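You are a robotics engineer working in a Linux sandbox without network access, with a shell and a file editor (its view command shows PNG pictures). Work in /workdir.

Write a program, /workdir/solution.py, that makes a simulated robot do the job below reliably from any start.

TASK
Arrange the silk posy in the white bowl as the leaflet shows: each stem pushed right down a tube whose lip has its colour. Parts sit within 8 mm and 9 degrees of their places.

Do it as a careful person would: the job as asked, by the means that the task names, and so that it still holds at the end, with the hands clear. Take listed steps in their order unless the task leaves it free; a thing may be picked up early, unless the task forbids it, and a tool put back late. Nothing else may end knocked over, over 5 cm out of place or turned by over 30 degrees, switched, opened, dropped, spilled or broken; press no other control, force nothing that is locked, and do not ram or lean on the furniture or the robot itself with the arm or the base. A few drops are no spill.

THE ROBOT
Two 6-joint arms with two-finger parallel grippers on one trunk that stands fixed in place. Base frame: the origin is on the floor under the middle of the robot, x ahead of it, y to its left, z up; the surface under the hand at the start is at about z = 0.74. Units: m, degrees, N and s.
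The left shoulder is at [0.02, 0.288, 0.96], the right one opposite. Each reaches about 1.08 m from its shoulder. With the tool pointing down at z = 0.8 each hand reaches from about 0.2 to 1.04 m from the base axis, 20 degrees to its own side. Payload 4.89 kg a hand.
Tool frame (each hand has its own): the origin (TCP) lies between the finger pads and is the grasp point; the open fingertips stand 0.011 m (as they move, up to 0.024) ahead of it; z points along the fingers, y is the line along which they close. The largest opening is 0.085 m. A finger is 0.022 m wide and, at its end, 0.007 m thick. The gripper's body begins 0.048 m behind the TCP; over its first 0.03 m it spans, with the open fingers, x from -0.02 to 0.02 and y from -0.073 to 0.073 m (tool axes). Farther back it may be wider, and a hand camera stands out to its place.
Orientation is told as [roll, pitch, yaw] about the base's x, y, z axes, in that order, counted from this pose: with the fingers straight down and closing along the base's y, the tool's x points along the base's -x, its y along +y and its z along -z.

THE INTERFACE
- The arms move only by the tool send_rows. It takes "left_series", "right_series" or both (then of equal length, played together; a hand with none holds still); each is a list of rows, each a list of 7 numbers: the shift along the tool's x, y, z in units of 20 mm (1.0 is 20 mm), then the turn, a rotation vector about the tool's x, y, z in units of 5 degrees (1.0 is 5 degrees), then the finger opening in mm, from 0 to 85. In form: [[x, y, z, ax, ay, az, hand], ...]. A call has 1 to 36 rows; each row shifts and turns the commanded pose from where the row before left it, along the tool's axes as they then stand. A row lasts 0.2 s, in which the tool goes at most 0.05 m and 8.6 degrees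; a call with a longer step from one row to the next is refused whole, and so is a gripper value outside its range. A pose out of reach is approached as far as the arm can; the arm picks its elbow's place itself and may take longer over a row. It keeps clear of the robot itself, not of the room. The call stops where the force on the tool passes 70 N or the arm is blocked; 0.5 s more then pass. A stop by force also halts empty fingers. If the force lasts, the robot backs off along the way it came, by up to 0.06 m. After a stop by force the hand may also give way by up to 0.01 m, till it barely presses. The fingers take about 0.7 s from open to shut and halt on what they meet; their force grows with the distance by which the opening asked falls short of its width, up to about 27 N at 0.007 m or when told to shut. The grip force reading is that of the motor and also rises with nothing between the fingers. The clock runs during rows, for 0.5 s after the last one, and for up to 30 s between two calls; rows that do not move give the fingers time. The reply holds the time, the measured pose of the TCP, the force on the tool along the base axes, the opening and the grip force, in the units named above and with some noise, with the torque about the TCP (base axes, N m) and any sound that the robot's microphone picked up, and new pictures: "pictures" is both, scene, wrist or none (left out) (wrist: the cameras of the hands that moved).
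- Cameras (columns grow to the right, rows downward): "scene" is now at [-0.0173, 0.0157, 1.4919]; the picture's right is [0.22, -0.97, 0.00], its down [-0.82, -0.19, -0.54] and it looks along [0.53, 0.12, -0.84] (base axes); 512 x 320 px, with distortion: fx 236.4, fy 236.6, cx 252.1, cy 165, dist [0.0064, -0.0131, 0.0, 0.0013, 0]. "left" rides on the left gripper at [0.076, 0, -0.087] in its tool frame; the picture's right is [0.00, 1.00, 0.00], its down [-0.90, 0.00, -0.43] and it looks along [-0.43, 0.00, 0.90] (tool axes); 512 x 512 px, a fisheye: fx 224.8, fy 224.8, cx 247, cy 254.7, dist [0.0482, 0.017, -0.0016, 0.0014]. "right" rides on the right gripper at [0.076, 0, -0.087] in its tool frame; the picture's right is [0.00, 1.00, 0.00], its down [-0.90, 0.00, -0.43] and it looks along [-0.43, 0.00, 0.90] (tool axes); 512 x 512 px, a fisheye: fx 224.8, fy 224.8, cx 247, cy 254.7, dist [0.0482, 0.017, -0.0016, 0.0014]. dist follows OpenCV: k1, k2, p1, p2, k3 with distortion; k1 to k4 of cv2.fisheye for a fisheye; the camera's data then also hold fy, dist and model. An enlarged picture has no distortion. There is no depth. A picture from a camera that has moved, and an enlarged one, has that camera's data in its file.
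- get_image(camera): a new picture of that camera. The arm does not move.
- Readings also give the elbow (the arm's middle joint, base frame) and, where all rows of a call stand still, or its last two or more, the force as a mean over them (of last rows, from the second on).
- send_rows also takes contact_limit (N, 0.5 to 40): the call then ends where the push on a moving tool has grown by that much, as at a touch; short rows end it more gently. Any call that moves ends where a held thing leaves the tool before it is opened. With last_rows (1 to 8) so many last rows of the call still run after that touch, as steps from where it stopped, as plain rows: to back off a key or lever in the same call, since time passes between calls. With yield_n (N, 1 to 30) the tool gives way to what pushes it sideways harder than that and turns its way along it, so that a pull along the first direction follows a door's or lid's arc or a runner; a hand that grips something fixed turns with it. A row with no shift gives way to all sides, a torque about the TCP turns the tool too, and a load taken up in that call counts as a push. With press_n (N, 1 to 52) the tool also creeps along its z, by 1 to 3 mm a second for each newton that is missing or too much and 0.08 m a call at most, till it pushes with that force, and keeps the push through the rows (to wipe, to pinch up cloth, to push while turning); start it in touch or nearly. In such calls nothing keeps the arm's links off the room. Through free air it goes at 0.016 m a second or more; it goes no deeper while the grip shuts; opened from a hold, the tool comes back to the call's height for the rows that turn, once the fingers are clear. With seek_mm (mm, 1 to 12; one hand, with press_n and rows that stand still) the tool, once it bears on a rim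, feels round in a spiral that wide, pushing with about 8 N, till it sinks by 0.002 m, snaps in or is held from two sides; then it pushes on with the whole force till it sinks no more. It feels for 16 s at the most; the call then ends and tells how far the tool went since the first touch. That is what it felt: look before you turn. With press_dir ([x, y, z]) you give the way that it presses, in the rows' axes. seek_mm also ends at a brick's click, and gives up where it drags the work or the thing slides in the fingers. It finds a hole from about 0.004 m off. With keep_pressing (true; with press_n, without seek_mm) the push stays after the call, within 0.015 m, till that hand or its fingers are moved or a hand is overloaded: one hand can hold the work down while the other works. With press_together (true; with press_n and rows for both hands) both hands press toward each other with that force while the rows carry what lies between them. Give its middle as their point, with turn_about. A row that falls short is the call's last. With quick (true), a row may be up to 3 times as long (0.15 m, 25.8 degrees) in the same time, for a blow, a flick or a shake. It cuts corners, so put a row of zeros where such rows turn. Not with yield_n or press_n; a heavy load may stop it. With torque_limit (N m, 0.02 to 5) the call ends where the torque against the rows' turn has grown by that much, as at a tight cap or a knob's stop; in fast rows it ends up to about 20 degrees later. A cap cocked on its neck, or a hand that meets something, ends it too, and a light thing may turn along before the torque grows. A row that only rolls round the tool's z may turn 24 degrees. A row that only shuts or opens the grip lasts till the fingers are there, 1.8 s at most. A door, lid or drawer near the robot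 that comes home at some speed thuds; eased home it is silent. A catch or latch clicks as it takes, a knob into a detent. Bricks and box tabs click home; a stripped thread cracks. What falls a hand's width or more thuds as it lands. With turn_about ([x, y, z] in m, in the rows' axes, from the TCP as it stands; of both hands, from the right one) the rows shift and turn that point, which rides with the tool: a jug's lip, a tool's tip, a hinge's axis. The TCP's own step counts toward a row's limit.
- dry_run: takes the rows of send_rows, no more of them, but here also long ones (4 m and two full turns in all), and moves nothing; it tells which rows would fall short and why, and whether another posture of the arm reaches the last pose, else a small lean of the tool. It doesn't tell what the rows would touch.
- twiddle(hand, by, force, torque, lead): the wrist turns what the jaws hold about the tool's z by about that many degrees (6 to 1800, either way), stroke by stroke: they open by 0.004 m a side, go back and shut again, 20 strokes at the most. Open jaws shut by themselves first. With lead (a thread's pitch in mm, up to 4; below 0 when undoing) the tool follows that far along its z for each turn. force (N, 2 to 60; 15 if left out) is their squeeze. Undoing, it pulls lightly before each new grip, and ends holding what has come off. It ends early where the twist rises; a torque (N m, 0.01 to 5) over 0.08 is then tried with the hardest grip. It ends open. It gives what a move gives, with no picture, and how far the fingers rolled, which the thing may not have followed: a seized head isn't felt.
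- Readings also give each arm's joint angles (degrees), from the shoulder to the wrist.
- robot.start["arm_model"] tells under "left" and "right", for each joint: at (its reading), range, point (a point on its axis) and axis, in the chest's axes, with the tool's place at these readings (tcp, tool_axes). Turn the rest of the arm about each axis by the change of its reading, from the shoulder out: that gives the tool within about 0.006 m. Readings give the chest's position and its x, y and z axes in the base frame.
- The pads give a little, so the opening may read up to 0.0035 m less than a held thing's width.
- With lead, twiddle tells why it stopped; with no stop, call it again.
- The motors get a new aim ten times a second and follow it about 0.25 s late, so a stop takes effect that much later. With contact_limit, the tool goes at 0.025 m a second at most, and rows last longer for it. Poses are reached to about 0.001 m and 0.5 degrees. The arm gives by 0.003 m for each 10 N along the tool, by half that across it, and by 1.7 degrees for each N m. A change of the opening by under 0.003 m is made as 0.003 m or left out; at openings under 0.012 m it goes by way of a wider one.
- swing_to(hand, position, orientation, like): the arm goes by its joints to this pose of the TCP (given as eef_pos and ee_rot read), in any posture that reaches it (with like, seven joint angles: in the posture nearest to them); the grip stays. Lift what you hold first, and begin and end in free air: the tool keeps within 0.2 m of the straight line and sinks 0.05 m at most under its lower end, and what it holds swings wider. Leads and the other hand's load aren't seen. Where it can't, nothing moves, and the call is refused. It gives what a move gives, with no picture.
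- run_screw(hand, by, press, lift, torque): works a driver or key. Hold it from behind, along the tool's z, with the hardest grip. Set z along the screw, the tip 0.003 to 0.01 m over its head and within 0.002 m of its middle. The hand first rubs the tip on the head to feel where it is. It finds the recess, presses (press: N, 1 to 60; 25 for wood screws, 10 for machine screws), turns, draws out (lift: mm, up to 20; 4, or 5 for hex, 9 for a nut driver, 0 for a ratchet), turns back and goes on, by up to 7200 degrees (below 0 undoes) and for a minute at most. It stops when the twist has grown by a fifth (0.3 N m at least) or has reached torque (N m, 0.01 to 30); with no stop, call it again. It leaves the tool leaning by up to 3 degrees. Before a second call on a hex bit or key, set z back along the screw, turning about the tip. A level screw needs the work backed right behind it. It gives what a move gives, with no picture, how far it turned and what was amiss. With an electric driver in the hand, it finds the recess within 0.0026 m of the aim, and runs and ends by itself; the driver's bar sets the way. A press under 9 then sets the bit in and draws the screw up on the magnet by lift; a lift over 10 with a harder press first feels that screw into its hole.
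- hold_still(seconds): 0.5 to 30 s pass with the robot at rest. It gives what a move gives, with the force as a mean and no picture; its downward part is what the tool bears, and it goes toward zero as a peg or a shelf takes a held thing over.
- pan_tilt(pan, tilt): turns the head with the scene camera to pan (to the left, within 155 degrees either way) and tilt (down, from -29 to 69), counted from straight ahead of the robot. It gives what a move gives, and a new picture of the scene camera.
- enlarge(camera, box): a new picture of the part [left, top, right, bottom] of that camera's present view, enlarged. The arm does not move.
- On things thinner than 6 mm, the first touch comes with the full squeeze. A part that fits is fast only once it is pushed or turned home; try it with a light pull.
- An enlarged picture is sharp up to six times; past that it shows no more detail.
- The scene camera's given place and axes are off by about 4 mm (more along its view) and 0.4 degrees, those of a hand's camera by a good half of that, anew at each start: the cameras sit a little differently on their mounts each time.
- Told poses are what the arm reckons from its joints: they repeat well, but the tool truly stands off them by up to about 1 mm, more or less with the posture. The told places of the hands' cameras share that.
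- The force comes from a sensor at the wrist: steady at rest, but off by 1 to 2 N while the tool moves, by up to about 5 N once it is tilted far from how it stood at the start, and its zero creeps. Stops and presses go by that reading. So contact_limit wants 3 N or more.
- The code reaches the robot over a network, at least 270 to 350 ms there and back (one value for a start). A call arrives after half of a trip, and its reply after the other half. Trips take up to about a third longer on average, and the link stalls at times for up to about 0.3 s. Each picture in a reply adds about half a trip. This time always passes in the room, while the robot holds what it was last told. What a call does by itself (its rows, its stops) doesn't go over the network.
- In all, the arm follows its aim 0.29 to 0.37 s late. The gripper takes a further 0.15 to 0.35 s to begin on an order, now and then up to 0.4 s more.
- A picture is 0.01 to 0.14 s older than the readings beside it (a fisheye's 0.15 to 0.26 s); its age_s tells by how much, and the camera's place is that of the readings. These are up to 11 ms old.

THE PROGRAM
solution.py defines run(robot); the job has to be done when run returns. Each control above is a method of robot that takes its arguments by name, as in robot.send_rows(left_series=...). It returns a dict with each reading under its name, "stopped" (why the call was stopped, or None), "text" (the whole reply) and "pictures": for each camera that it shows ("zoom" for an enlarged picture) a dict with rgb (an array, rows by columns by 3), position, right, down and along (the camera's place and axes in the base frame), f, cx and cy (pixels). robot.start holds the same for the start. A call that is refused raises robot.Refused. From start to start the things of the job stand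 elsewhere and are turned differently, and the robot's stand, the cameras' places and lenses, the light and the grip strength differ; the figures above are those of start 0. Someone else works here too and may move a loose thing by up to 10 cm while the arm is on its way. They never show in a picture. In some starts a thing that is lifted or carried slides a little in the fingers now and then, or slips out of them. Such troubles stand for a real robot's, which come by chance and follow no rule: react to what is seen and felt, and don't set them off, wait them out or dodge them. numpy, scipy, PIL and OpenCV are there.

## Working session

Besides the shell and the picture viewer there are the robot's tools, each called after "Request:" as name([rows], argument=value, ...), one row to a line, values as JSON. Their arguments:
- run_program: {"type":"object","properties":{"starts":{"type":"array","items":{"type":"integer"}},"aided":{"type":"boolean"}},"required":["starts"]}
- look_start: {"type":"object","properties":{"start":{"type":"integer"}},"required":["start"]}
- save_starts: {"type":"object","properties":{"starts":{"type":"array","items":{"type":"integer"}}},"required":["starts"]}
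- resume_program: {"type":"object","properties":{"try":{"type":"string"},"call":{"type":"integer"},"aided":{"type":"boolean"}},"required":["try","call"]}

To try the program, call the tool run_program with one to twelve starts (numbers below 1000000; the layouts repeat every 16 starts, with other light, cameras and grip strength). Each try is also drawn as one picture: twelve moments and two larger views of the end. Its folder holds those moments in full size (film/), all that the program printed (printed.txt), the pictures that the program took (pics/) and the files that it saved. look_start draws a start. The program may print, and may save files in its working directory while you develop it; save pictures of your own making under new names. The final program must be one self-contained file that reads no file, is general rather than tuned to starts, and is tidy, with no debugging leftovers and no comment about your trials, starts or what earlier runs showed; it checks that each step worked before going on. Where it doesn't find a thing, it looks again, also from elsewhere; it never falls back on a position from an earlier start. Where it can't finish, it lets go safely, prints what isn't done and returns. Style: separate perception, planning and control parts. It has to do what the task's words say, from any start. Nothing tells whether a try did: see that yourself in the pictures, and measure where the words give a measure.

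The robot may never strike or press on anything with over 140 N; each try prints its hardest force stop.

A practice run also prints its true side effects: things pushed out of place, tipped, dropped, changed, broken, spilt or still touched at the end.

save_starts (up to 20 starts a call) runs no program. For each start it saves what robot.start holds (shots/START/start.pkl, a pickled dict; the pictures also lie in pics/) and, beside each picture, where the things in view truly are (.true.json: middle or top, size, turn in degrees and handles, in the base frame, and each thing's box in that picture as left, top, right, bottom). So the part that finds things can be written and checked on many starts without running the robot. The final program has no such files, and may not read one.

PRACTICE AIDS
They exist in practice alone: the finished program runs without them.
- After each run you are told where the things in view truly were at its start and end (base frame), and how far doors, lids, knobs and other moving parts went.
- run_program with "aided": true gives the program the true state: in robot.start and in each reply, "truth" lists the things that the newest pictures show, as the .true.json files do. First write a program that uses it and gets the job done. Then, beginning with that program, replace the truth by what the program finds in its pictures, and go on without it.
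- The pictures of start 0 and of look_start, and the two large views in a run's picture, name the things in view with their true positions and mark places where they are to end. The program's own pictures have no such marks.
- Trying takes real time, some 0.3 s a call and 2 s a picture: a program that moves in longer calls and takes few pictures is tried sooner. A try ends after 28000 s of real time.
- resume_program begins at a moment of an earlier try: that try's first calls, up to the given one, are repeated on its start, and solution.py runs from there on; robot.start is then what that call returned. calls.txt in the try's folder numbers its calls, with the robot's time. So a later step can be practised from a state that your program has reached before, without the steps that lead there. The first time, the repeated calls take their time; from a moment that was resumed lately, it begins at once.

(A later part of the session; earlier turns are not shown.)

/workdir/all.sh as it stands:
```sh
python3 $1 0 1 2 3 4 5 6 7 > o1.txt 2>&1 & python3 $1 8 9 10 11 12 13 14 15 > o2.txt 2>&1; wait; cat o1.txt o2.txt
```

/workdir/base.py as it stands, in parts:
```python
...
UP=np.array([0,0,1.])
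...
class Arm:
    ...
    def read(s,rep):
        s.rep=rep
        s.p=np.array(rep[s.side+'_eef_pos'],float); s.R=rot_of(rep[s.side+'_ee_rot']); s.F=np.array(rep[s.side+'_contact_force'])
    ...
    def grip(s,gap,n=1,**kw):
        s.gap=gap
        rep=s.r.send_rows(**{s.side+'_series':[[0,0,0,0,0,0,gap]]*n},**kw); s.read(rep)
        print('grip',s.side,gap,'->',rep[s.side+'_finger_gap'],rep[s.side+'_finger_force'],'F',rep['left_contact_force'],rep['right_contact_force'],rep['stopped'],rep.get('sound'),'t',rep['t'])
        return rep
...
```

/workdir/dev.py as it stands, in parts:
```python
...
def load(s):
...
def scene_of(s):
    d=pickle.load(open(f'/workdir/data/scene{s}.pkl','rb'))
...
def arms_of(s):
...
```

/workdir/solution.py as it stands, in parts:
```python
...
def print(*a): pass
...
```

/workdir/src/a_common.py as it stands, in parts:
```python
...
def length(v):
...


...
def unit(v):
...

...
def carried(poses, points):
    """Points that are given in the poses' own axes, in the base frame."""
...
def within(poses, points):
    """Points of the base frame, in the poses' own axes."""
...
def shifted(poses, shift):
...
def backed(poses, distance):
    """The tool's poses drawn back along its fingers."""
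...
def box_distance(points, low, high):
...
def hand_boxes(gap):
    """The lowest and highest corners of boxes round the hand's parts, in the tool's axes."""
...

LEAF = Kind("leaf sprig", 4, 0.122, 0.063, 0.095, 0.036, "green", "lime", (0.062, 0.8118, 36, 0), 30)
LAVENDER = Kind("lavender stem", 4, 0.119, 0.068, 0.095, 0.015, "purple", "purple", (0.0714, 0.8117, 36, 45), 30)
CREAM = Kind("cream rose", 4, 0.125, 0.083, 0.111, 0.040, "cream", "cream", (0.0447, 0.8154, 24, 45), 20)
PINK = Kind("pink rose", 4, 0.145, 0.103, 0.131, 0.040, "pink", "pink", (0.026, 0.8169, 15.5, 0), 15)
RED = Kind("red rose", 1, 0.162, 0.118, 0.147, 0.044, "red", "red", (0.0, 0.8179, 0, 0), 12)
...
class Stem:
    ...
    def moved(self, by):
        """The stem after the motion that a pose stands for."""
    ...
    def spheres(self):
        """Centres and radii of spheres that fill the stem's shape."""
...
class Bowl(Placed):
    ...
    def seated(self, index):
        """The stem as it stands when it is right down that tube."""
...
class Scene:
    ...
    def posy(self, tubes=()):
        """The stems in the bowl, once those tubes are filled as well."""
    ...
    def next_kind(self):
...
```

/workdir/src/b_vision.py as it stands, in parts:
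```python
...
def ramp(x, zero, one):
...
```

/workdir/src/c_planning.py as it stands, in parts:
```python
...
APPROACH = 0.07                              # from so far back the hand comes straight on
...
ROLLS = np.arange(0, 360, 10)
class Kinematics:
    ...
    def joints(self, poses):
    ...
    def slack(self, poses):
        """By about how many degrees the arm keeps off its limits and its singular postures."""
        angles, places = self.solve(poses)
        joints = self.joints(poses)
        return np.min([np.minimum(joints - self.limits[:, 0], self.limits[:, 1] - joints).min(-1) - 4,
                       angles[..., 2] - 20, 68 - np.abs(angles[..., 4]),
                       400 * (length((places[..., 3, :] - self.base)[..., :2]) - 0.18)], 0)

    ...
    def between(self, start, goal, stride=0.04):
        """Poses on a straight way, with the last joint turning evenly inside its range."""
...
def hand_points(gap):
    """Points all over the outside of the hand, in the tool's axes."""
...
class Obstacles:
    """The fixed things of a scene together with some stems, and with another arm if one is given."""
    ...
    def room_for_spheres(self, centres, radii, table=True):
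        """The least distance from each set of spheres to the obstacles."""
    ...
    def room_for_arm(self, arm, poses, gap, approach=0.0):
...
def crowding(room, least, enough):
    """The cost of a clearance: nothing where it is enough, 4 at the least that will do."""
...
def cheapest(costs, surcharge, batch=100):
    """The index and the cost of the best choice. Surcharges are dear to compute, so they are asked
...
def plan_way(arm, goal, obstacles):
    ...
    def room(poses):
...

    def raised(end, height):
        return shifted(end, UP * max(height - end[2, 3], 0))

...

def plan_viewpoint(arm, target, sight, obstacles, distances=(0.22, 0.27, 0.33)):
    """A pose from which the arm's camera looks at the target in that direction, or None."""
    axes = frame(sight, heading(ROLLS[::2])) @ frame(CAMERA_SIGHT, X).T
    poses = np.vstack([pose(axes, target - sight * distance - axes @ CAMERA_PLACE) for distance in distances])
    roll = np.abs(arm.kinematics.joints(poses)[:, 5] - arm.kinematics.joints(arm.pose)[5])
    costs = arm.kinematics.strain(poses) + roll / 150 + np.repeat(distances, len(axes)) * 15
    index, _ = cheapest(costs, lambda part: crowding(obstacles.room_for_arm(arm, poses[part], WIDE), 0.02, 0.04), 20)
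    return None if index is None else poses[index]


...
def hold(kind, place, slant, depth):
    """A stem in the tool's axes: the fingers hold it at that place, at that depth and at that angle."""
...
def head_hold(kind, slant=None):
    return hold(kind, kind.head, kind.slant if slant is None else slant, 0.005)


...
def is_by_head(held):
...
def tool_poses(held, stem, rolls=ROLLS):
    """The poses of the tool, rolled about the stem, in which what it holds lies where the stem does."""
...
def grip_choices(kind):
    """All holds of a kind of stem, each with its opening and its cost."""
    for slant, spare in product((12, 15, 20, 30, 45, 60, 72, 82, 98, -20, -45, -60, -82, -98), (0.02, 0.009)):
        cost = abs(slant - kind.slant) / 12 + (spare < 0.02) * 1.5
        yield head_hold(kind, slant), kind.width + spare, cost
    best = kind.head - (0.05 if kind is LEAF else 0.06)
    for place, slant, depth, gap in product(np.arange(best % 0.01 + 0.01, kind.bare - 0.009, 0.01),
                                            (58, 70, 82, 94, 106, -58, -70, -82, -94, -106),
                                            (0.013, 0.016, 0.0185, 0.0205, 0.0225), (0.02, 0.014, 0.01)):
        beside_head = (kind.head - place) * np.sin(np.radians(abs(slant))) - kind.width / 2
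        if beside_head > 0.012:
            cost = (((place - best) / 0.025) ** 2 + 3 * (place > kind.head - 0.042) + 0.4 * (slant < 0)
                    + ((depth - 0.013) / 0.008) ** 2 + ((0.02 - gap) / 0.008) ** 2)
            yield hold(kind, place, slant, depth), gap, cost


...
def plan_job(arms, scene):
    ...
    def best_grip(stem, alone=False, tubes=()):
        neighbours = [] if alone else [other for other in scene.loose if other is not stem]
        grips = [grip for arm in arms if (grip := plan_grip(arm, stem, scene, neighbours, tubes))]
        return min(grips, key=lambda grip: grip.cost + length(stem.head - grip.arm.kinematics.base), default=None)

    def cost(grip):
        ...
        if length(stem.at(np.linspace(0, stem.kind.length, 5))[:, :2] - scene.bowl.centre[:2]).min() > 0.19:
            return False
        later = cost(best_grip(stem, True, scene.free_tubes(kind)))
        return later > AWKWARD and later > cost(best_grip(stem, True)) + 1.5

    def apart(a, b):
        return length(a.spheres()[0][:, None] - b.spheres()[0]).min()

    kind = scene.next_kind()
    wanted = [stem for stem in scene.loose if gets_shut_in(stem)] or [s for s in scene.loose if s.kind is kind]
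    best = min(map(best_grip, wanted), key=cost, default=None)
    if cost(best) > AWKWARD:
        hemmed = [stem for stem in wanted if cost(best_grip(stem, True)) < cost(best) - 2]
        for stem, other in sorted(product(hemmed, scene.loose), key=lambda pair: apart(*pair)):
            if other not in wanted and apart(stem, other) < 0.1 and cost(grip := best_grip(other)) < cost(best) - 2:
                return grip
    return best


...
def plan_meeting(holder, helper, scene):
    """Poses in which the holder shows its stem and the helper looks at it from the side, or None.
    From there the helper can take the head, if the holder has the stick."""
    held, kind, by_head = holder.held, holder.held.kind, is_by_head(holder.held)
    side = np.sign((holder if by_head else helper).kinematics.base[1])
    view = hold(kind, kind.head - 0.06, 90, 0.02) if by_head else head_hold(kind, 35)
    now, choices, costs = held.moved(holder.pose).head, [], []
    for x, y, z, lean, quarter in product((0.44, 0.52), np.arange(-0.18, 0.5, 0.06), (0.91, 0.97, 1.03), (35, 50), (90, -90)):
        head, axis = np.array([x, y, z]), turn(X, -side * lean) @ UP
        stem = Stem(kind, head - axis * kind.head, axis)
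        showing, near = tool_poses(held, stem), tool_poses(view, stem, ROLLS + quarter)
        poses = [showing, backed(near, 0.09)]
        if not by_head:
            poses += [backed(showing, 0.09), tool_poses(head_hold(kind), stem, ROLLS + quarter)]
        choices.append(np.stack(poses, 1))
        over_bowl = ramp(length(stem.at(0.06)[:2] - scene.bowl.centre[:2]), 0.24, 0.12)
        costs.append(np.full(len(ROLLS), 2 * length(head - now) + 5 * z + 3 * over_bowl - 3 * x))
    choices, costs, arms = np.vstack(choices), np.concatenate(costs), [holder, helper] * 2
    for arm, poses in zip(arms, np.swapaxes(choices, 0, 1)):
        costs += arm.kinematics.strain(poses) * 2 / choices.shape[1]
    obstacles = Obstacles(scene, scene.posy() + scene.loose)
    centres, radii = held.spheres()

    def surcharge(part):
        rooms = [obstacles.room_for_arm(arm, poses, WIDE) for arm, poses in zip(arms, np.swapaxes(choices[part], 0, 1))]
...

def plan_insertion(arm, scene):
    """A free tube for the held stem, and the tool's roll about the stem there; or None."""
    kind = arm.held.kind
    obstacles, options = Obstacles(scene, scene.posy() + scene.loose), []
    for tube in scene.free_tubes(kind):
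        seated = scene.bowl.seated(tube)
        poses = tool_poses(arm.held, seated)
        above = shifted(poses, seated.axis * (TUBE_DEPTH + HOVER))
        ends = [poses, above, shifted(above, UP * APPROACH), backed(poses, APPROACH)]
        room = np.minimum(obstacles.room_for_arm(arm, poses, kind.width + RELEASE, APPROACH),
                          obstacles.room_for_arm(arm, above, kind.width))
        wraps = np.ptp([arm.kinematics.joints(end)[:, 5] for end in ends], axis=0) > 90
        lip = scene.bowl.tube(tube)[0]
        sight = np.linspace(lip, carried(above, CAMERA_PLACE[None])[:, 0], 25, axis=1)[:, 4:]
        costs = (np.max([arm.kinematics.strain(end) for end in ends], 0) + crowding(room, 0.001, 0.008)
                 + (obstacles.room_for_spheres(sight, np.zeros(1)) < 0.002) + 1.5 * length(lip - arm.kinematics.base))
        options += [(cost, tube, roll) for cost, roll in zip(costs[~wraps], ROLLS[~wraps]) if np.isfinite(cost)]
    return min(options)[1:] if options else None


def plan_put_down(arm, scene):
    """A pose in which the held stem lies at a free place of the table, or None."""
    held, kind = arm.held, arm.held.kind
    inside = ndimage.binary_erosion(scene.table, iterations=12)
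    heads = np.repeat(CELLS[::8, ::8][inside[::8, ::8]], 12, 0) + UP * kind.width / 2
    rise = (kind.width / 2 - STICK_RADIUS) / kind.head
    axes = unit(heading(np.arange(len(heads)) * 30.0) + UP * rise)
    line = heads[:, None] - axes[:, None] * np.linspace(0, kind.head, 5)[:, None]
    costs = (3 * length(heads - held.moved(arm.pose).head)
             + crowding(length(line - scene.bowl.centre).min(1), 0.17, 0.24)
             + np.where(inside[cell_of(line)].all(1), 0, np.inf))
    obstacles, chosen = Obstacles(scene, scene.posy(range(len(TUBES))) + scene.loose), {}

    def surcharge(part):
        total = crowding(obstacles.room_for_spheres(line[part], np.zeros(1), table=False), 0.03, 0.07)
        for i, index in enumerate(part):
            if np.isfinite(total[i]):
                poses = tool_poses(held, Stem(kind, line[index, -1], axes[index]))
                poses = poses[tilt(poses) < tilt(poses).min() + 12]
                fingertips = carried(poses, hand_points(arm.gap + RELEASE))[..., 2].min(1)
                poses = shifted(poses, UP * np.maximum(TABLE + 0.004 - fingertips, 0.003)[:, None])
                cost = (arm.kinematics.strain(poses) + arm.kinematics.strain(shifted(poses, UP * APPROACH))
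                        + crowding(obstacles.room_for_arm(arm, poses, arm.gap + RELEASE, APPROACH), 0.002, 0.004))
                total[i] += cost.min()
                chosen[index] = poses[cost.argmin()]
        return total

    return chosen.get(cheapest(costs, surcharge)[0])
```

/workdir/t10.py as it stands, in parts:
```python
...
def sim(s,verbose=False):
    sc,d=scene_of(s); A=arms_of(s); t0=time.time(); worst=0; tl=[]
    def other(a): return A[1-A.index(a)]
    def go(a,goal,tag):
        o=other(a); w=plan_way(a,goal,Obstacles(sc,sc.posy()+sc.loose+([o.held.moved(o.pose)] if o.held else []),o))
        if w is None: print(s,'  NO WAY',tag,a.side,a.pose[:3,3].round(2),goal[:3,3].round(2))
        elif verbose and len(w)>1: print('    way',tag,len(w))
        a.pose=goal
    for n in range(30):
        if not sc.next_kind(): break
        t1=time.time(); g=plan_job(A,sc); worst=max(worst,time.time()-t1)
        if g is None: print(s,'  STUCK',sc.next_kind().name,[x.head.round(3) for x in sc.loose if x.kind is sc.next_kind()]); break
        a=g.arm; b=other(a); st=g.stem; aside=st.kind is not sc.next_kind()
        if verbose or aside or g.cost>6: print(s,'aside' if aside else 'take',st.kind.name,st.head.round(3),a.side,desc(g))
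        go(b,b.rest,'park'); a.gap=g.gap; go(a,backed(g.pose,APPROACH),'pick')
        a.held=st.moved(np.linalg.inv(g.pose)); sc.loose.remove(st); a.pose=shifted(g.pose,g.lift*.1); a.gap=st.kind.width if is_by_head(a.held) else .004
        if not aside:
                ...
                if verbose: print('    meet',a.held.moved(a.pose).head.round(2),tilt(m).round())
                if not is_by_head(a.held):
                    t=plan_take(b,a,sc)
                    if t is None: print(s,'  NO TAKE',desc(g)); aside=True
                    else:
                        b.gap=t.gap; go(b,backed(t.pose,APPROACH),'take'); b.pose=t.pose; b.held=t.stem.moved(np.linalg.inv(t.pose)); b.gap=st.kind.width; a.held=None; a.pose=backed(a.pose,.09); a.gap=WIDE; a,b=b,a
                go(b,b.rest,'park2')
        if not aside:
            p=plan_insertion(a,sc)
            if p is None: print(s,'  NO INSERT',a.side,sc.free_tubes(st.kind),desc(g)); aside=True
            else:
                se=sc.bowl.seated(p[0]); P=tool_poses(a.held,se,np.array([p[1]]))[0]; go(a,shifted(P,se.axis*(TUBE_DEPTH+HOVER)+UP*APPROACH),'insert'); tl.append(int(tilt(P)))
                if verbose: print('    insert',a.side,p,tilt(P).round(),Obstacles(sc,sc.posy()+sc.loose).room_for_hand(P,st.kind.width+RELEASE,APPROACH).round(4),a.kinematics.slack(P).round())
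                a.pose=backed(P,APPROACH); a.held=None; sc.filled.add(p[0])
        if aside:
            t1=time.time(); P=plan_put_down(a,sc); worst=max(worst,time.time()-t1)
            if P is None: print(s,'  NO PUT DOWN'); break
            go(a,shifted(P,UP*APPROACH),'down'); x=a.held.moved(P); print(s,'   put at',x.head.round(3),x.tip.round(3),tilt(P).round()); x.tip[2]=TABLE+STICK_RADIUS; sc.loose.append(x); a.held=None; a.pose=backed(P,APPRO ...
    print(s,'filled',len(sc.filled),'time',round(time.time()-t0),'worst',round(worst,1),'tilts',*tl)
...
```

```bash
cd /workdir && export OMP_NUM_THREADS=1; python3 - <<'EOF'
p='src/c_planning.py'; s=open(p).read()
s=s.replace("kind.slant if slant is None else slant, 0.005)","kind.slant if slant is None else slant, 0.01)")
s=s.replace("np.arange(best % 0.01 + 0.01, kind.bare - 0.009, 0.01)","np.arange(kind.bare - 0.013, 0.008, -0.01)").replace("3 * (place > kind.head - 0.042) + ","")
s=s.replace('''    obstacles, options = Obstacles(scene, scene.posy() + scene.loose), []
''','''    obstacles, rolls, options = Obstacles(scene, scene.posy() + scene.loose), np.arange(0, 360, 5), []
''').replace("poses = tool_poses(arm.held, seated)","poses = tool_poses(arm.held, seated, rolls)").replace("ROLLS[~wraps]","rolls[~wraps]")
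open(p,'w').write(s)
p='t10.py'; s=open(p).read()
s=s.replace("range(30)","range(22)")
open(p,'w').write(s)
EOF
time bash all.sh t10.py
```

```text
0 filled 17 time 26 worst 2.7 tilts 6 8 6 6 6 6 17 6 4 11 4 4 11 11 11 11 11
1 aside pink rose [0.607 0.004 0.76 ] right s cost 4.2 pl 80 sl -58 d 20.5 gap 10 tilt 26 lift 0
1    put at [ 0.672 -0.208  0.763] [ 0.737 -0.32   0.745] 24.0
1   NO WAY insert right [0.52 0.47 0.92] [0.58 0.15 1.04]
1 filled 17 time 32 worst 4.9 tilts 6 6 6 6 14 6 6 6 8 4 4 4 11 11 11 11 11
2   NO TAKE s cost 2.4 pl 70 sl 58 d 18.5 gap 20 tilt 23 lift 24
2    put at [0.672 0.4   0.763] [0.727 0.495 0.746] 23.0
2 filled 17 time 71 worst 5.8 tilts 6 6 6 6 6 6 14 6 10 4 4 4 11 11 11 25 11
3 aside pink rose [0.494 0.259 0.761] left s cost 2.1 pl 50 sl 94 d 20.5 gap 20 tilt 11 lift 0
3    put at [0.64  0.432 0.763] [0.705 0.32  0.745] 12.0
3   NO INSERT right [0] s cost 1.1 pl 50 sl 82 d 16.0 gap 20 tilt 3 lift 24
3    put at [0.352 0.176 0.771] [0.352 0.27  0.756] 53.0
3   NO INSERT right [0] s cost 0.5 pl 50 sl 82 d 18.5 gap 20 tilt 1 lift 0
3    put at [0.352 0.176 0.771] [0.352 0.27  0.756] 53.0
3   NO INSERT right [0] s cost 0.5 pl 50 sl 82 d 18.5 gap 20 tilt 1 lift 0
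3    put at [0.352 0.176 0.771] [0.352 0.27  0.756] 53.0
3   NO INSERT right [0] s cost 0.5 pl 50 sl 82 d 18.5 gap 20 tilt 1 lift 0
3    put at [0.352 0.176 0.771] [0.352 0.27  0.756] 53.0
3   NO INSERT right [0] s cost 0.5 pl 50 sl 82 d 18.5 gap 20 tilt 1 lift 0
3    put at [0.352 0.176 0.771] [0.352 0.27  0.756] 53.0
3   NO INSERT right [0] s cost 0.5 pl 50 sl 82 d 18.5 gap 20 tilt 1 lift 0
3    put at [0.352 0.176 0.771] [0.352 0.27  0.756] 53.0
3   NO INSERT right [0] s cost 0.5 pl 50 sl 82 d 18.5 gap 20 tilt 1 lift 0
3    put at [0.352 0.176 0.771] [0.352 0.27  0.756] 53.0
3   NO INSERT right [0] s cost 0.5 pl 50 sl 82 d 18.5 gap 20 tilt 1 lift 0
3    put at [0.352 0.176 0.771] [0.352 0.27  0.756] 53.0
3   NO INSERT right [0] s cost 0.5 pl 50 sl 82 d 18.5 gap 20 tilt 1 lift 0
3    put at [0.352 0.176 0.771] [0.352 0.27  0.756] 53.0
3   NO INSERT right [0] s cost 0.5 pl 50 sl 82 d 18.5 gap 20 tilt 1 lift 0
3    put at [0.352 0.176 0.771] [0.352 0.27  0.756] 53.0
3   NO INSERT right [0] s cost 0.5 pl 50 sl 82 d 18.5 gap 20 tilt 1 lift 0
3    put at [0.352 0.176 0.771] [0.352 0.27  0.756] 53.0
3   NO INSERT right [0] s cost 0.5 pl 50 sl 82 d 18.5 gap 20 tilt 1 lift 0
3    put at [0.352 0.176 0.771] [0.352 0.27  0.756] 53.0
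3   NO INSERT right [0] s cost 0.5 pl 50 sl 82 d 18.5 gap 20 tilt 1 lift 0
3    put at [0.352 0.176 0.771] [0.352 0.27  0.756] 53.0
3   NO INSERT right [0] s cost 0.5 pl 50 sl 82 d 18.5 gap 20 tilt 1 lift 0
3    put at [0.352 0.176 0.771] [0.352 0.27  0.756] 53.0
3   NO INSERT right [0] s cost 0.5 pl 50 sl 82 d 18.5 gap 20 tilt 1 lift 0
3    put at [0.352 0.176 0.771] [0.352 0.27  0.756] 53.0
3   NO INSERT right [0] s cost 0.5 pl 50 sl 82 d 18.5 gap 20 tilt 1 lift 0
3    put at [0.352 0.176 0.771] [0.352 0.27  0.756] 53.0
3   NO INSERT right [0] s cost 0.5 pl 50 sl 82 d 18.5 gap 20 tilt 1 lift 0
3    put at [0.352 0.176 0.771] [0.352 0.27  0.756] 53.0
3   NO INSERT right [0] s cost 0.5 pl 50 sl 82 d 18.5 gap 20 tilt 1 lift 0
3    put at [0.352 0.176 0.771] [0.352 0.27  0.756] 53.0
3 filled 3 time 42 worst 2.4 tilts 10 6 6
4   NO TAKE s cost 2.6 pl 50 sl 58 d 20.5 gap 20 tilt 23 lift 24
4    put at [0.8   0.464 0.761] [0.8   0.558 0.746] 23.0
4   NO INSERT right [1] s cost 0.5 pl 50 sl 82 d 18.5 gap 20 tilt 1 lift 0
4    put at [ 0.704 -0.208  0.762] [ 0.751 -0.127  0.746] 51.0
4   NO WAY insert right [0.52 0.48 0.92] [0.64 0.07 1.04]
4   NO WAY insert right [0.52 0.47 0.92] [0.6  0.12 1.06]
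4 filled 17 time 21 worst 3.1 tilts 6 6 6 6 6 6 6 19 4 4 4 4 11 11 11 11 11
5 filled 17 time 19 worst 1.2 tilts 6 10 6 14 6 6 14 6 4 10 4 4 11 11 11 11 11
6 filled 17 time 21 worst 2.0 tilts 6 6 6 8 6 6 6 6 4 4 4 21 11 11 11 11 11
7 aside pink rose [0.476 0.175 0.758] left s cost 3.6 pl 80 sl 82 d 22.5 gap 14 tilt 30 lift 24
7    put at [0.64  0.496 0.763] [0.705 0.608 0.745] 0.0
7 filled 17 time 47 worst 4.3 tilts 6 6 6 19 6 6 6 6 5 4 4 4 11 11 11 11 11
8   NO WAY meet left [0.39 0.   0.87] [0.53 0.35 0.88]
8   NO WAY insert right [0.52 0.47 0.92] [0.57 0.07 1.06]
8 filled 17 time 17 worst 1.4 tilts 6 6 6 6 6 6 6 6 4 4 4 4 11 11 11 11 11
9   NO INSERT right [8] s cost 4.4 pl 70 sl 70 d 20.5 gap 20 tilt 31 lift 24
9    put at [ 0.672 -0.24   0.763] [ 0.672 -0.35   0.746] 61.0
9   NO WAY meet left [0.38 0.17 0.87] [0.45 0.34 0.89]
9 filled 17 time 38 worst 5.0 tilts 6 6 8 6 6 6 19 6 4 11 4 4 11 11 11 11 11
10   NO WAY insert right [0.52 0.48 0.92] [0.57 0.08 1.04]
10 filled 17 time 38 worst 2.8 tilts 6 6 6 6 6 10 6 6 6 4 4 4 11 11 11 11 12
11   NO INSERT right [4] H cost 0.8 pl 95 sl 30 d 10.0 gap 35 tilt 28 lift 2
11    put at [ 0.512 -0.304  0.761] [ 0.417 -0.304  0.756] 57.0
11   NO WAY insert right [0.52 0.42 0.98] [0.5  0.18 1.06]
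11 filled 17 time 69 worst 5.2 tilts 6 8 6 12 6 6 6 6 4 4 11 4 11 11 11 11 11
12   STUCK leaf sprig [array([0.38 , 0.361, 0.757])]
12 filled 3 time 4 worst 0.9 tilts 6 6 6
13 filled 17 time 18 worst 1.6 tilts 6 6 6 6 8 6 6 6 4 5 4 4 11 11 11 11 11
14 aside cream rose [ 0.539 -0.044  0.761] right s cost 0.7 pl 40 sl 82 d 18.5 gap 20 tilt 0 lift 0
14    put at [ 0.64  -0.208  0.763] [ 0.735 -0.263  0.746] 1.0
14 aside lavender stem [ 0.483 -0.092  0.843] right H cost 0.8 pl 95 sl 30 d 10.0 gap 35 tilt 28 lift 2
14    put at [ 0.672 -0.368  0.761] [ 0.59  -0.321  0.756] 57.0
14 filled 17 time 25 worst 5.1 tilts 6 6 6 6 6 6 6 6 8 4 4 4 11 11 11 11 11
15   NO INSERT right [0] s cost 1.4 pl 50 sl 82 d 20.5 gap 20 tilt 10 lift 0
15    put at [ 0.512 -0.304  0.762] [ 0.418 -0.304  0.746] 51.0
15   NO INSERT right [8] s cost 0.9 pl 60 sl 94 d 16.0 gap 20 tilt 14 lift 0
15    put at [ 0.512 -0.304  0.763] [ 0.402 -0.304  0.746] 61.0
15   NO WAY insert right [0.52 0.47 0.92] [0.52 0.21 1.04]
15   NO INSERT right [12] s cost 0.6 pl 80 sl 82 d 18.5 gap 20 tilt 2 lift 0
15    put at [ 0.64  -0.208  0.771] [ 0.64  -0.338  0.753] 68.0
15 filled 17 time 32 worst 6.7 tilts 6 6 6 6 12 6 6 6 8 4 4 4 11 11 11 11 11
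real	4m37.904s
user	8m33.785s
sys	0m0.971s
```

```bash
cd /workdir && export OMP_NUM_THREADS=1; cat > t11.py <<'EOF'
from dev import *
sc,d=scene_of(3); A=arms_of(3); a=A[1]
se=sc.bowl.seated(0); held=head_hold(LEAF); rolls=np.arange(130,240,10); P=tool_poses(held,se,rolls); ab=shifted(P,se.axis*(TUBE_DEPTH+HOVER))
ob=Obstacles(sc,sc.loose)
for e in (P,ab,shifted(ab,UP*APPROACH),backed(P,APPROACH)): print(a.kinematics.slack(e).round(),(ob.room_for_arm(a,e,.05)*1000).round())
print(sc.bowl,a.kinematics.base)
# hand-hand room per hold
class F: pass
for kind in (LEAF,CREAM):
  for place in np.arange(kind.bare-.013,.02,-.01):
    o=[]
    for sl in (58,70,82,94,106,-58,-70,-82):
        h=hold(kind,place,sl,.018); pts=hand_points(.004); P=tool_poses(head_hold(kind),h); r=[]
        for gap in (kind.width+.022,kind.width):
            loc=within(P,pts); r.append(np.min([box_distance(loc,lo-APPROACH*UP,hi).min(-1) for lo,hi in hand_boxes(gap)],0))
        r=np.min(r,0); side=np.abs(P[:,1,1])<.1
        o.append(f'{sl}:{r[side].min()*1000:.0f}/{r.max()*1000:.0f}')
    print(kind.name,round(place*1000),*o)
EOF
python3 t11.py
```

```text
[-20. -20.   1.  10.  16.  20.  22.  23.  22.  20.  16.] [24. 22. 24. 26. 28. 31. 28. 26. 24. 22. 24.]
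[-20. -20. -20. -20.  -4.   4.   7.   8.   7.   3.  -5.] [55. 55. 58. 60. 62. 65. 62. 60. 58. 53. 46.]
[-20. -20. -20. -20. -20. -20. -12.  -9. -12. -20. -20.] [109. 119. 126. 130. 128. 124. 115. 105.  96.  88.  81.]
[-20. -20. -20. -20.   1.   8.  12.  13.  12.   8.  -0.] [80. 85. 89. 92. 96. 99. 96. 92. 83. 71. 58.]
Bowl(x=np.float64(0.5788969360944063), y=np.float64(0.10796698293874928), yaw=np.float64(23.980075164508133)) [ 0.06   -0.4201  0.96  ]
leaf sprig 50 58:-12/8 70:-7/15 82:7/17 94:14/17 106:20/20 -58:-12/8 -70:-10/15 -82:4/17
leaf sprig 40 58:-10/14 70:1/23 82:13/26 94:23/27 106:29/29 -58:-10/14 -70:-11/23 -82:4/26
leaf sprig 30 58:-12/19 70:8/30 82:21/36 94:32/36 106:38/38 -58:-12/19 -70:-9/30 -82:4/36
cream rose 70 58:-21/3 70:-9/10 82:4/14 94:12/15 106:18/18 -58:-18/3 -70:-15/10 -82:2/14
cream rose 60 58:-13/13 70:-2/18 82:10/24 94:20/24 106:27/27 -58:-19/13 -70:-17/18 -82:2/24
cream rose 50 58:-9/16 70:6/27 82:18/33 94:29/34 106:36/36 -58:-18/16 -70:-19/27 -82:2/33
cream rose 40 58:-7/22 70:6/33 82:26/43 94:38/43 106:45/45 -58:-19/22 -70:-17/33 -82:2/43
cream rose 30 58:-2/30 70:9/41 82:32/52 94:47/53 106:54/54 -58:-18/20 -70:-8/41 -82:6/52
```

```bash
cd /workdir && export OMP_NUM_THREADS=1; python3 - <<'EOF'
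p='src/a_common.py'; s=open(p).read()
s=s.replace("36, 0), 30)","36, 0), 38)").replace("36, 45), 30)","36, 45), 38)").replace("24, 45), 20)","24, 45), 28)").replace("15.5, 0), 15)","15.5, 0), 20)")
open(p,'w').write(s)
p='src/c_planning.py'; s=open(p).read()
s=s.replace("angles[..., 2] - 20,","angles[..., 2] - 14,")
a=s.index("    def raised(end, height):"); b=s.index("def plan_viewpoint")
s=s[:a]+'''    def along(corners):
        return np.vstack([arm.kinematics.between(a, b, 0.025) for a, b in zip([arm.pose] + corners, corners)])

    def surcharge(part):
        poses = along(ways[part[0]])
        if arm.kinematics.slack(poses).min() < min(0, slack_at_ends - 1):
            return np.inf
        return crowding(room(poses).min(), min(0.008, room_at_ends - 0.003), room_at_ends - 0.002)

    ends = np.array([arm.pose, goal])
    room_at_ends, slack_at_ends = min(room(ends).min(), 0.03), arm.kinematics.slack(ends).min()
    straight, ways = along([goal]), [[goal]]
    for height, pull, shares in product((0.93, 0.99, 1.05, 1.11, 1.18), (0, 0.12), product((0, 0.3), (0.7, 1))):
        corners = straight[np.round(np.array(shares) * (len(straight) - 1)).astype(int)]
        inward = unit((arm.rest - corners)[:, :3, 3] * [1, 1, 0])
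        corners = shifted(corners, UP * np.maximum(height - corners[:, 2:3, 3], 0) + pull * inward)
        ways.append([corner for corner in corners if length((ends - corner)[:, :3, 3]).min() > 0.005] + [goal])
    lengths = [length(np.diff(np.array([arm.pose] + way)[:, :3, 3], axis=0)).sum() + 0.1 * len(way) for way in ways]
    index, _ = cheapest(2 * np.array(lengths), surcharge, 1)
    return None if index is None else ways[index]


'''+s[b:]
s=s.replace("product((12, 15, 20, 30, 45, 60, 72, 82, 98, -20, -45, -60, -82, -98), (0.02, 0.009))","product((12, 20, 28, 38, 50, 60, 72, 82, 98, -20, -38, -60, -82, -98), (0.02, 0.009))")
s=s.replace('''            cost = (((place - best) / 0.025) ** 2 + 0.4 * (slant < 0)
''','''            in_the_way = abs(slant) < 80 and not (slant == 70 and kind.head - place > 0.058)
            cost = (((place - best) / 0.025) ** 2 + 0.4 * (slant < 0) + 2.5 * in_the_way
''')
s=s.replace("else head_hold(kind, 35)","else head_hold(kind, 38)")
s=s.replace('''        costs.append(np.full(len(ROLLS), 2 * length(head - now) + 5 * z + 3 * over_bowl - 3 * x))''','''        far = ramp(max(length(head - arm.kinematics.base) for arm in (holder, helper)), 0.85, 1.05)
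        costs.append(np.full(len(ROLLS), 2 * length(head - now) + 5 * z - 3 * x + 3 * over_bowl + 2 * far))''')
s=s.replace('''def plan_insertion(arm, scene):
    """A free tube for the held stem, and the tool's roll about the stem there; or None."""
    kind = arm.held.kind
''','''def plan_insertion(arm, held, scene):
    """A free tube for a stem that is held like that, and the tool's roll about it there; or None.
    Tubes on the arm's own side come first."""
    kind = held.kind
''').replace("poses = tool_poses(arm.held, seated, rolls)","poses = tool_poses(held, seated, rolls)").replace("shifted(above, UP * APPROACH), backed","shifted(above, UP * 0.04), backed")
s=s.replace("+ 1.5 * length(lip - arm.kinematics.base))","- 12 * length(lip - arm.kinematics.base * [1, -1, 1]))").replace("Tubes on the arm's own side come first.","The tubes that are farthest from the other arm come first.")
s=s.replace('''        return min(grips, key=lambda grip: grip.cost + length(stem.head - grip.arm.kinematics.base), default=None)
''','''        for grip in grips:
            passed_on = not is_by_head(stem.moved(np.linalg.inv(grip.pose)))
            grip.cost += 3 * (stem.kind is kind and not able[arms.index(grip.arm) - passed_on])
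        return min(grips, key=lambda grip: grip.cost + length(stem.head - grip.arm.kinematics.base), default=None)
''')
s=s.replace('''    kind = scene.next_kind()
    wanted''','''    kind = scene.next_kind()
    able = [plan_insertion(arm, head_hold(kind), scene) is not None for arm in arms]
    wanted''')
s=s.replace('''    costs = (3 * length(heads - held.moved(arm.pose).head)
''','''    costs = (3 * length(heads - held.moved(arm.pose).head) + 3 * ramp(np.abs(heads[:, 1]), 0.3, 0.5)
''')
open(p,'w').write(s)
p='t10.py'; s=open(p).read()
s=s.replace("plan_insertion(a,sc)","plan_insertion(a,a.held,sc)").replace("+UP*APPROACH),'insert')","+UP*.04),'insert')")
open(p,'w').write(s)
EOF
time bash all.sh t10.py
```

```text
0 filled 17 time 26 worst 2.3 tilts 2 2 9 2 2 2 20 2 4 4 13 4 13 14 13 14 11
1 aside pink rose [0.607 0.004 0.76 ] left s cost 2.1 pl 70 sl 70 d 18.5 gap 14 tilt 12 lift 0
1    put at [ 0.672 -0.208  0.763] [ 0.672 -0.338  0.745] 12.0
1 filled 17 time 30 worst 2.4 tilts 2 2 2 3 2 2 2 17 4 4 4 11 14 13 14 13 11
2 filled 17 time 65 worst 5.4 tilts 2 2 2 12 2 2 2 2 4 4 20 4 14 13 19 14 11
3 aside pink rose [0.494 0.259 0.761] left s cost 2.1 pl 50 sl 94 d 20.5 gap 20 tilt 11 lift 0
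3    put at [0.704 0.304 0.763] [0.639 0.416 0.745] 12.0
3 filled 17 time 22 worst 2.1 tilts 2 2 12 2 2 2 2 23 4 4 4 13 13 14 14 13 12
4 filled 17 time 20 worst 1.3 tilts 2 2 9 2 2 2 2 2 4 4 4 4 13 13 13 13 11
5 filled 17 time 23 worst 1.3 tilts 2 2 12 2 2 2 17 2 4 4 4 11 13 14 13 14 11
6 filled 17 time 22 worst 1.6 tilts 2 2 2 2 2 2 6 3 4 4 5 14 14 13 13 14 11
7 aside pink rose [0.476 0.175 0.758] left s cost 3.6 pl 80 sl 82 d 22.5 gap 14 tilt 30 lift 24
7    put at [0.352 0.272 0.763] [0.352 0.142 0.745] 0.0
7 filled 17 time 45 worst 3.8 tilts 2 2 2 46 2 2 6 2 4 4 5 4 14 13 13 14 11
8   NO WAY meet left [0.39 0.   0.87] [0.53 0.35 0.88]
8 filled 17 time 21 worst 1.4 tilts 2 2 6 2 2 2 2 2 4 4 4 4 13 14 13 14 11
9   NO WAY meet left [0.37 0.17 0.87] [0.45 0.34 0.89]
9 filled 17 time 32 worst 3.1 tilts 2 2 2 18 2 2 23 2 4 4 15 4 13 14 14 13 11
10 filled 17 time 55 worst 4.9 tilts 2 2 2 3 2 2 2 12 4 4 4 9 14 13 13 14 12
11 filled 17 time 50 worst 3.9 tilts 2 2 2 2 2 2 2 23 4 4 13 14 13 14 13 14 11
12   STUCK leaf sprig [array([0.38 , 0.361, 0.757])]
12 filled 3 time 5 worst 1.2 tilts 2 2 2
13 filled 17 time 21 worst 1.3 tilts 2 2 2 2 2 2 2 2 4 4 4 7 14 13 14 13 11
14 aside cream rose [ 0.539 -0.044  0.761] right s cost 0.7 pl 40 sl 82 d 18.5 gap 20 tilt 0 lift 0
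14    put at [ 0.64  -0.208  0.763] [ 0.735 -0.263  0.746] 1.0
14 take leaf sprig [ 0.479 -0.05   0.76 ] left s cost 6.5 pl 50 sl 70 d 22.5 gap 14 tilt 31 lift 0
14   NO WAY meet left [ 0.51 -0.02  0.87] [ 0.51 -0.14  0.89]
14 filled 17 time 23 worst 1.7 tilts 2 2 2 2 2 2 2 15 4 4 4 9 13 14 13 14 11
15 filled 17 time 20 worst 1.0 tilts 2 15 2 2 2 2 15 2 4 4 11 4 14 13 13 14 11
real	4m14.587s
user	7m57.797s
sys	0m0.864s
```

```bash
cd /workdir && export OMP_NUM_THREADS=1; python3 - <<'EOF'
p='t10.py'; s=open(p).read()
s=s.replace("        if w is None: print(","        if w is None: pickle.dump((a.side,a.pose,a.gap,a.held and (KINDS.index(a.held.kind),a.held.tip,a.held.axis),goal,sc.filled,[(KINDS.index(x.kind),x.tip,x.axis) for x in sc.loose]),open(f'/tmp/way{s}.pkl','wb'))\n        if w is None: print(")
open(p,'w').write(s)
EOF
python3 t10.py 8 14 | grep WAY; cat > t11.py <<'EOF'
from dev import *
for s in (8,14):
    sc,d=scene_of(s); A=arms_of(s); side,P,gap,h,goal,sc.filled,L=pickle.load(open(f'/tmp/way{s}.pkl','rb')); a=A[side=='right']; a.pose=P; a.gap=gap; a.held=Stem(KINDS[h[0]],h[1],h[2]); sc.loose=[Stem(KINDS[k],t,x) for k,t,x in L]
    ob=Obstacles(sc,sc.posy()+sc.loose,A[side!='right']); c,r=a.held.spheres()
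    for p,q in ((P,goal),(P,shifted(P,UP*.15)),(shifted(P,UP*.15),shifted(goal,UP*.15)),(shifted(goal,UP*.15),goal)):
        w=a.kinematics.between(p,q,.025)[::2]; print(a.kinematics.slack(w).round(),a.kinematics.joints(w)[[0,-1],5].round()); print('  ',(ob.room_for_arm(a,w,gap)*1000).round(),(ob.room_for_spheres(carried(w,c),r)*1000).round())
EOF
python3 t11.py
```

```text
8   NO WAY meet left [0.39 0.   0.87] [0.53 0.35 0.88]
14   NO WAY meet left [ 0.51 -0.02  0.87] [ 0.51 -0.14  0.89]
[45. 42. 41. 40. 40. 40. 42. 44. 46. 49. 51. 51.] [  91. -116.]
   [45. 32. 11.  2. 16.  8. 16. 39. 59. 79. 81. 80.] [ 11.  -6.  -1.  -3. -23. -24.  -9.  10.   9.  18.  41.  54.]
[45. 47. 51. 55.] [91. 91.]
   [ 45.  69.  84. 113.] [11. 13. 46. 85.]
[57. 55. 54. 53. 53. 53. 52. 51. 50. 50. 51. 51.] [  91. -116.]
   [174. 175. 175. 176. 177. 178. 179. 181. 183. 183. 184. 185.] [103.  90.  84.  84.  90.  92.  92.  98. 110. 127. 149. 176.]
[45. 45. 45. 45.] [-126. -126.]
   [192. 179. 131.  81.] [197. 150. 100.  50.]
[40. 42. 44. 46. 48. 51.] [-116.  -30.]
   [20. 32. 12.  8. 14. 37.] [  3. -12.   4.  28.  36.  41.]
[40. 42. 44. 47.] [-116. -116.]
   [20. 22. 52. 92.] [ 3. -5. 37. 80.]
[49. 50. 51. 53. 55. 57.] [-116.  -30.]
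   [175. 181. 183. 186. 189. 193.] [172. 171. 168. 166. 163. 163.]
[57. 54. 52. 51.] [-30. -30.]
   [158. 120.  85.  55.] [124.  86.  54.  41.]
```

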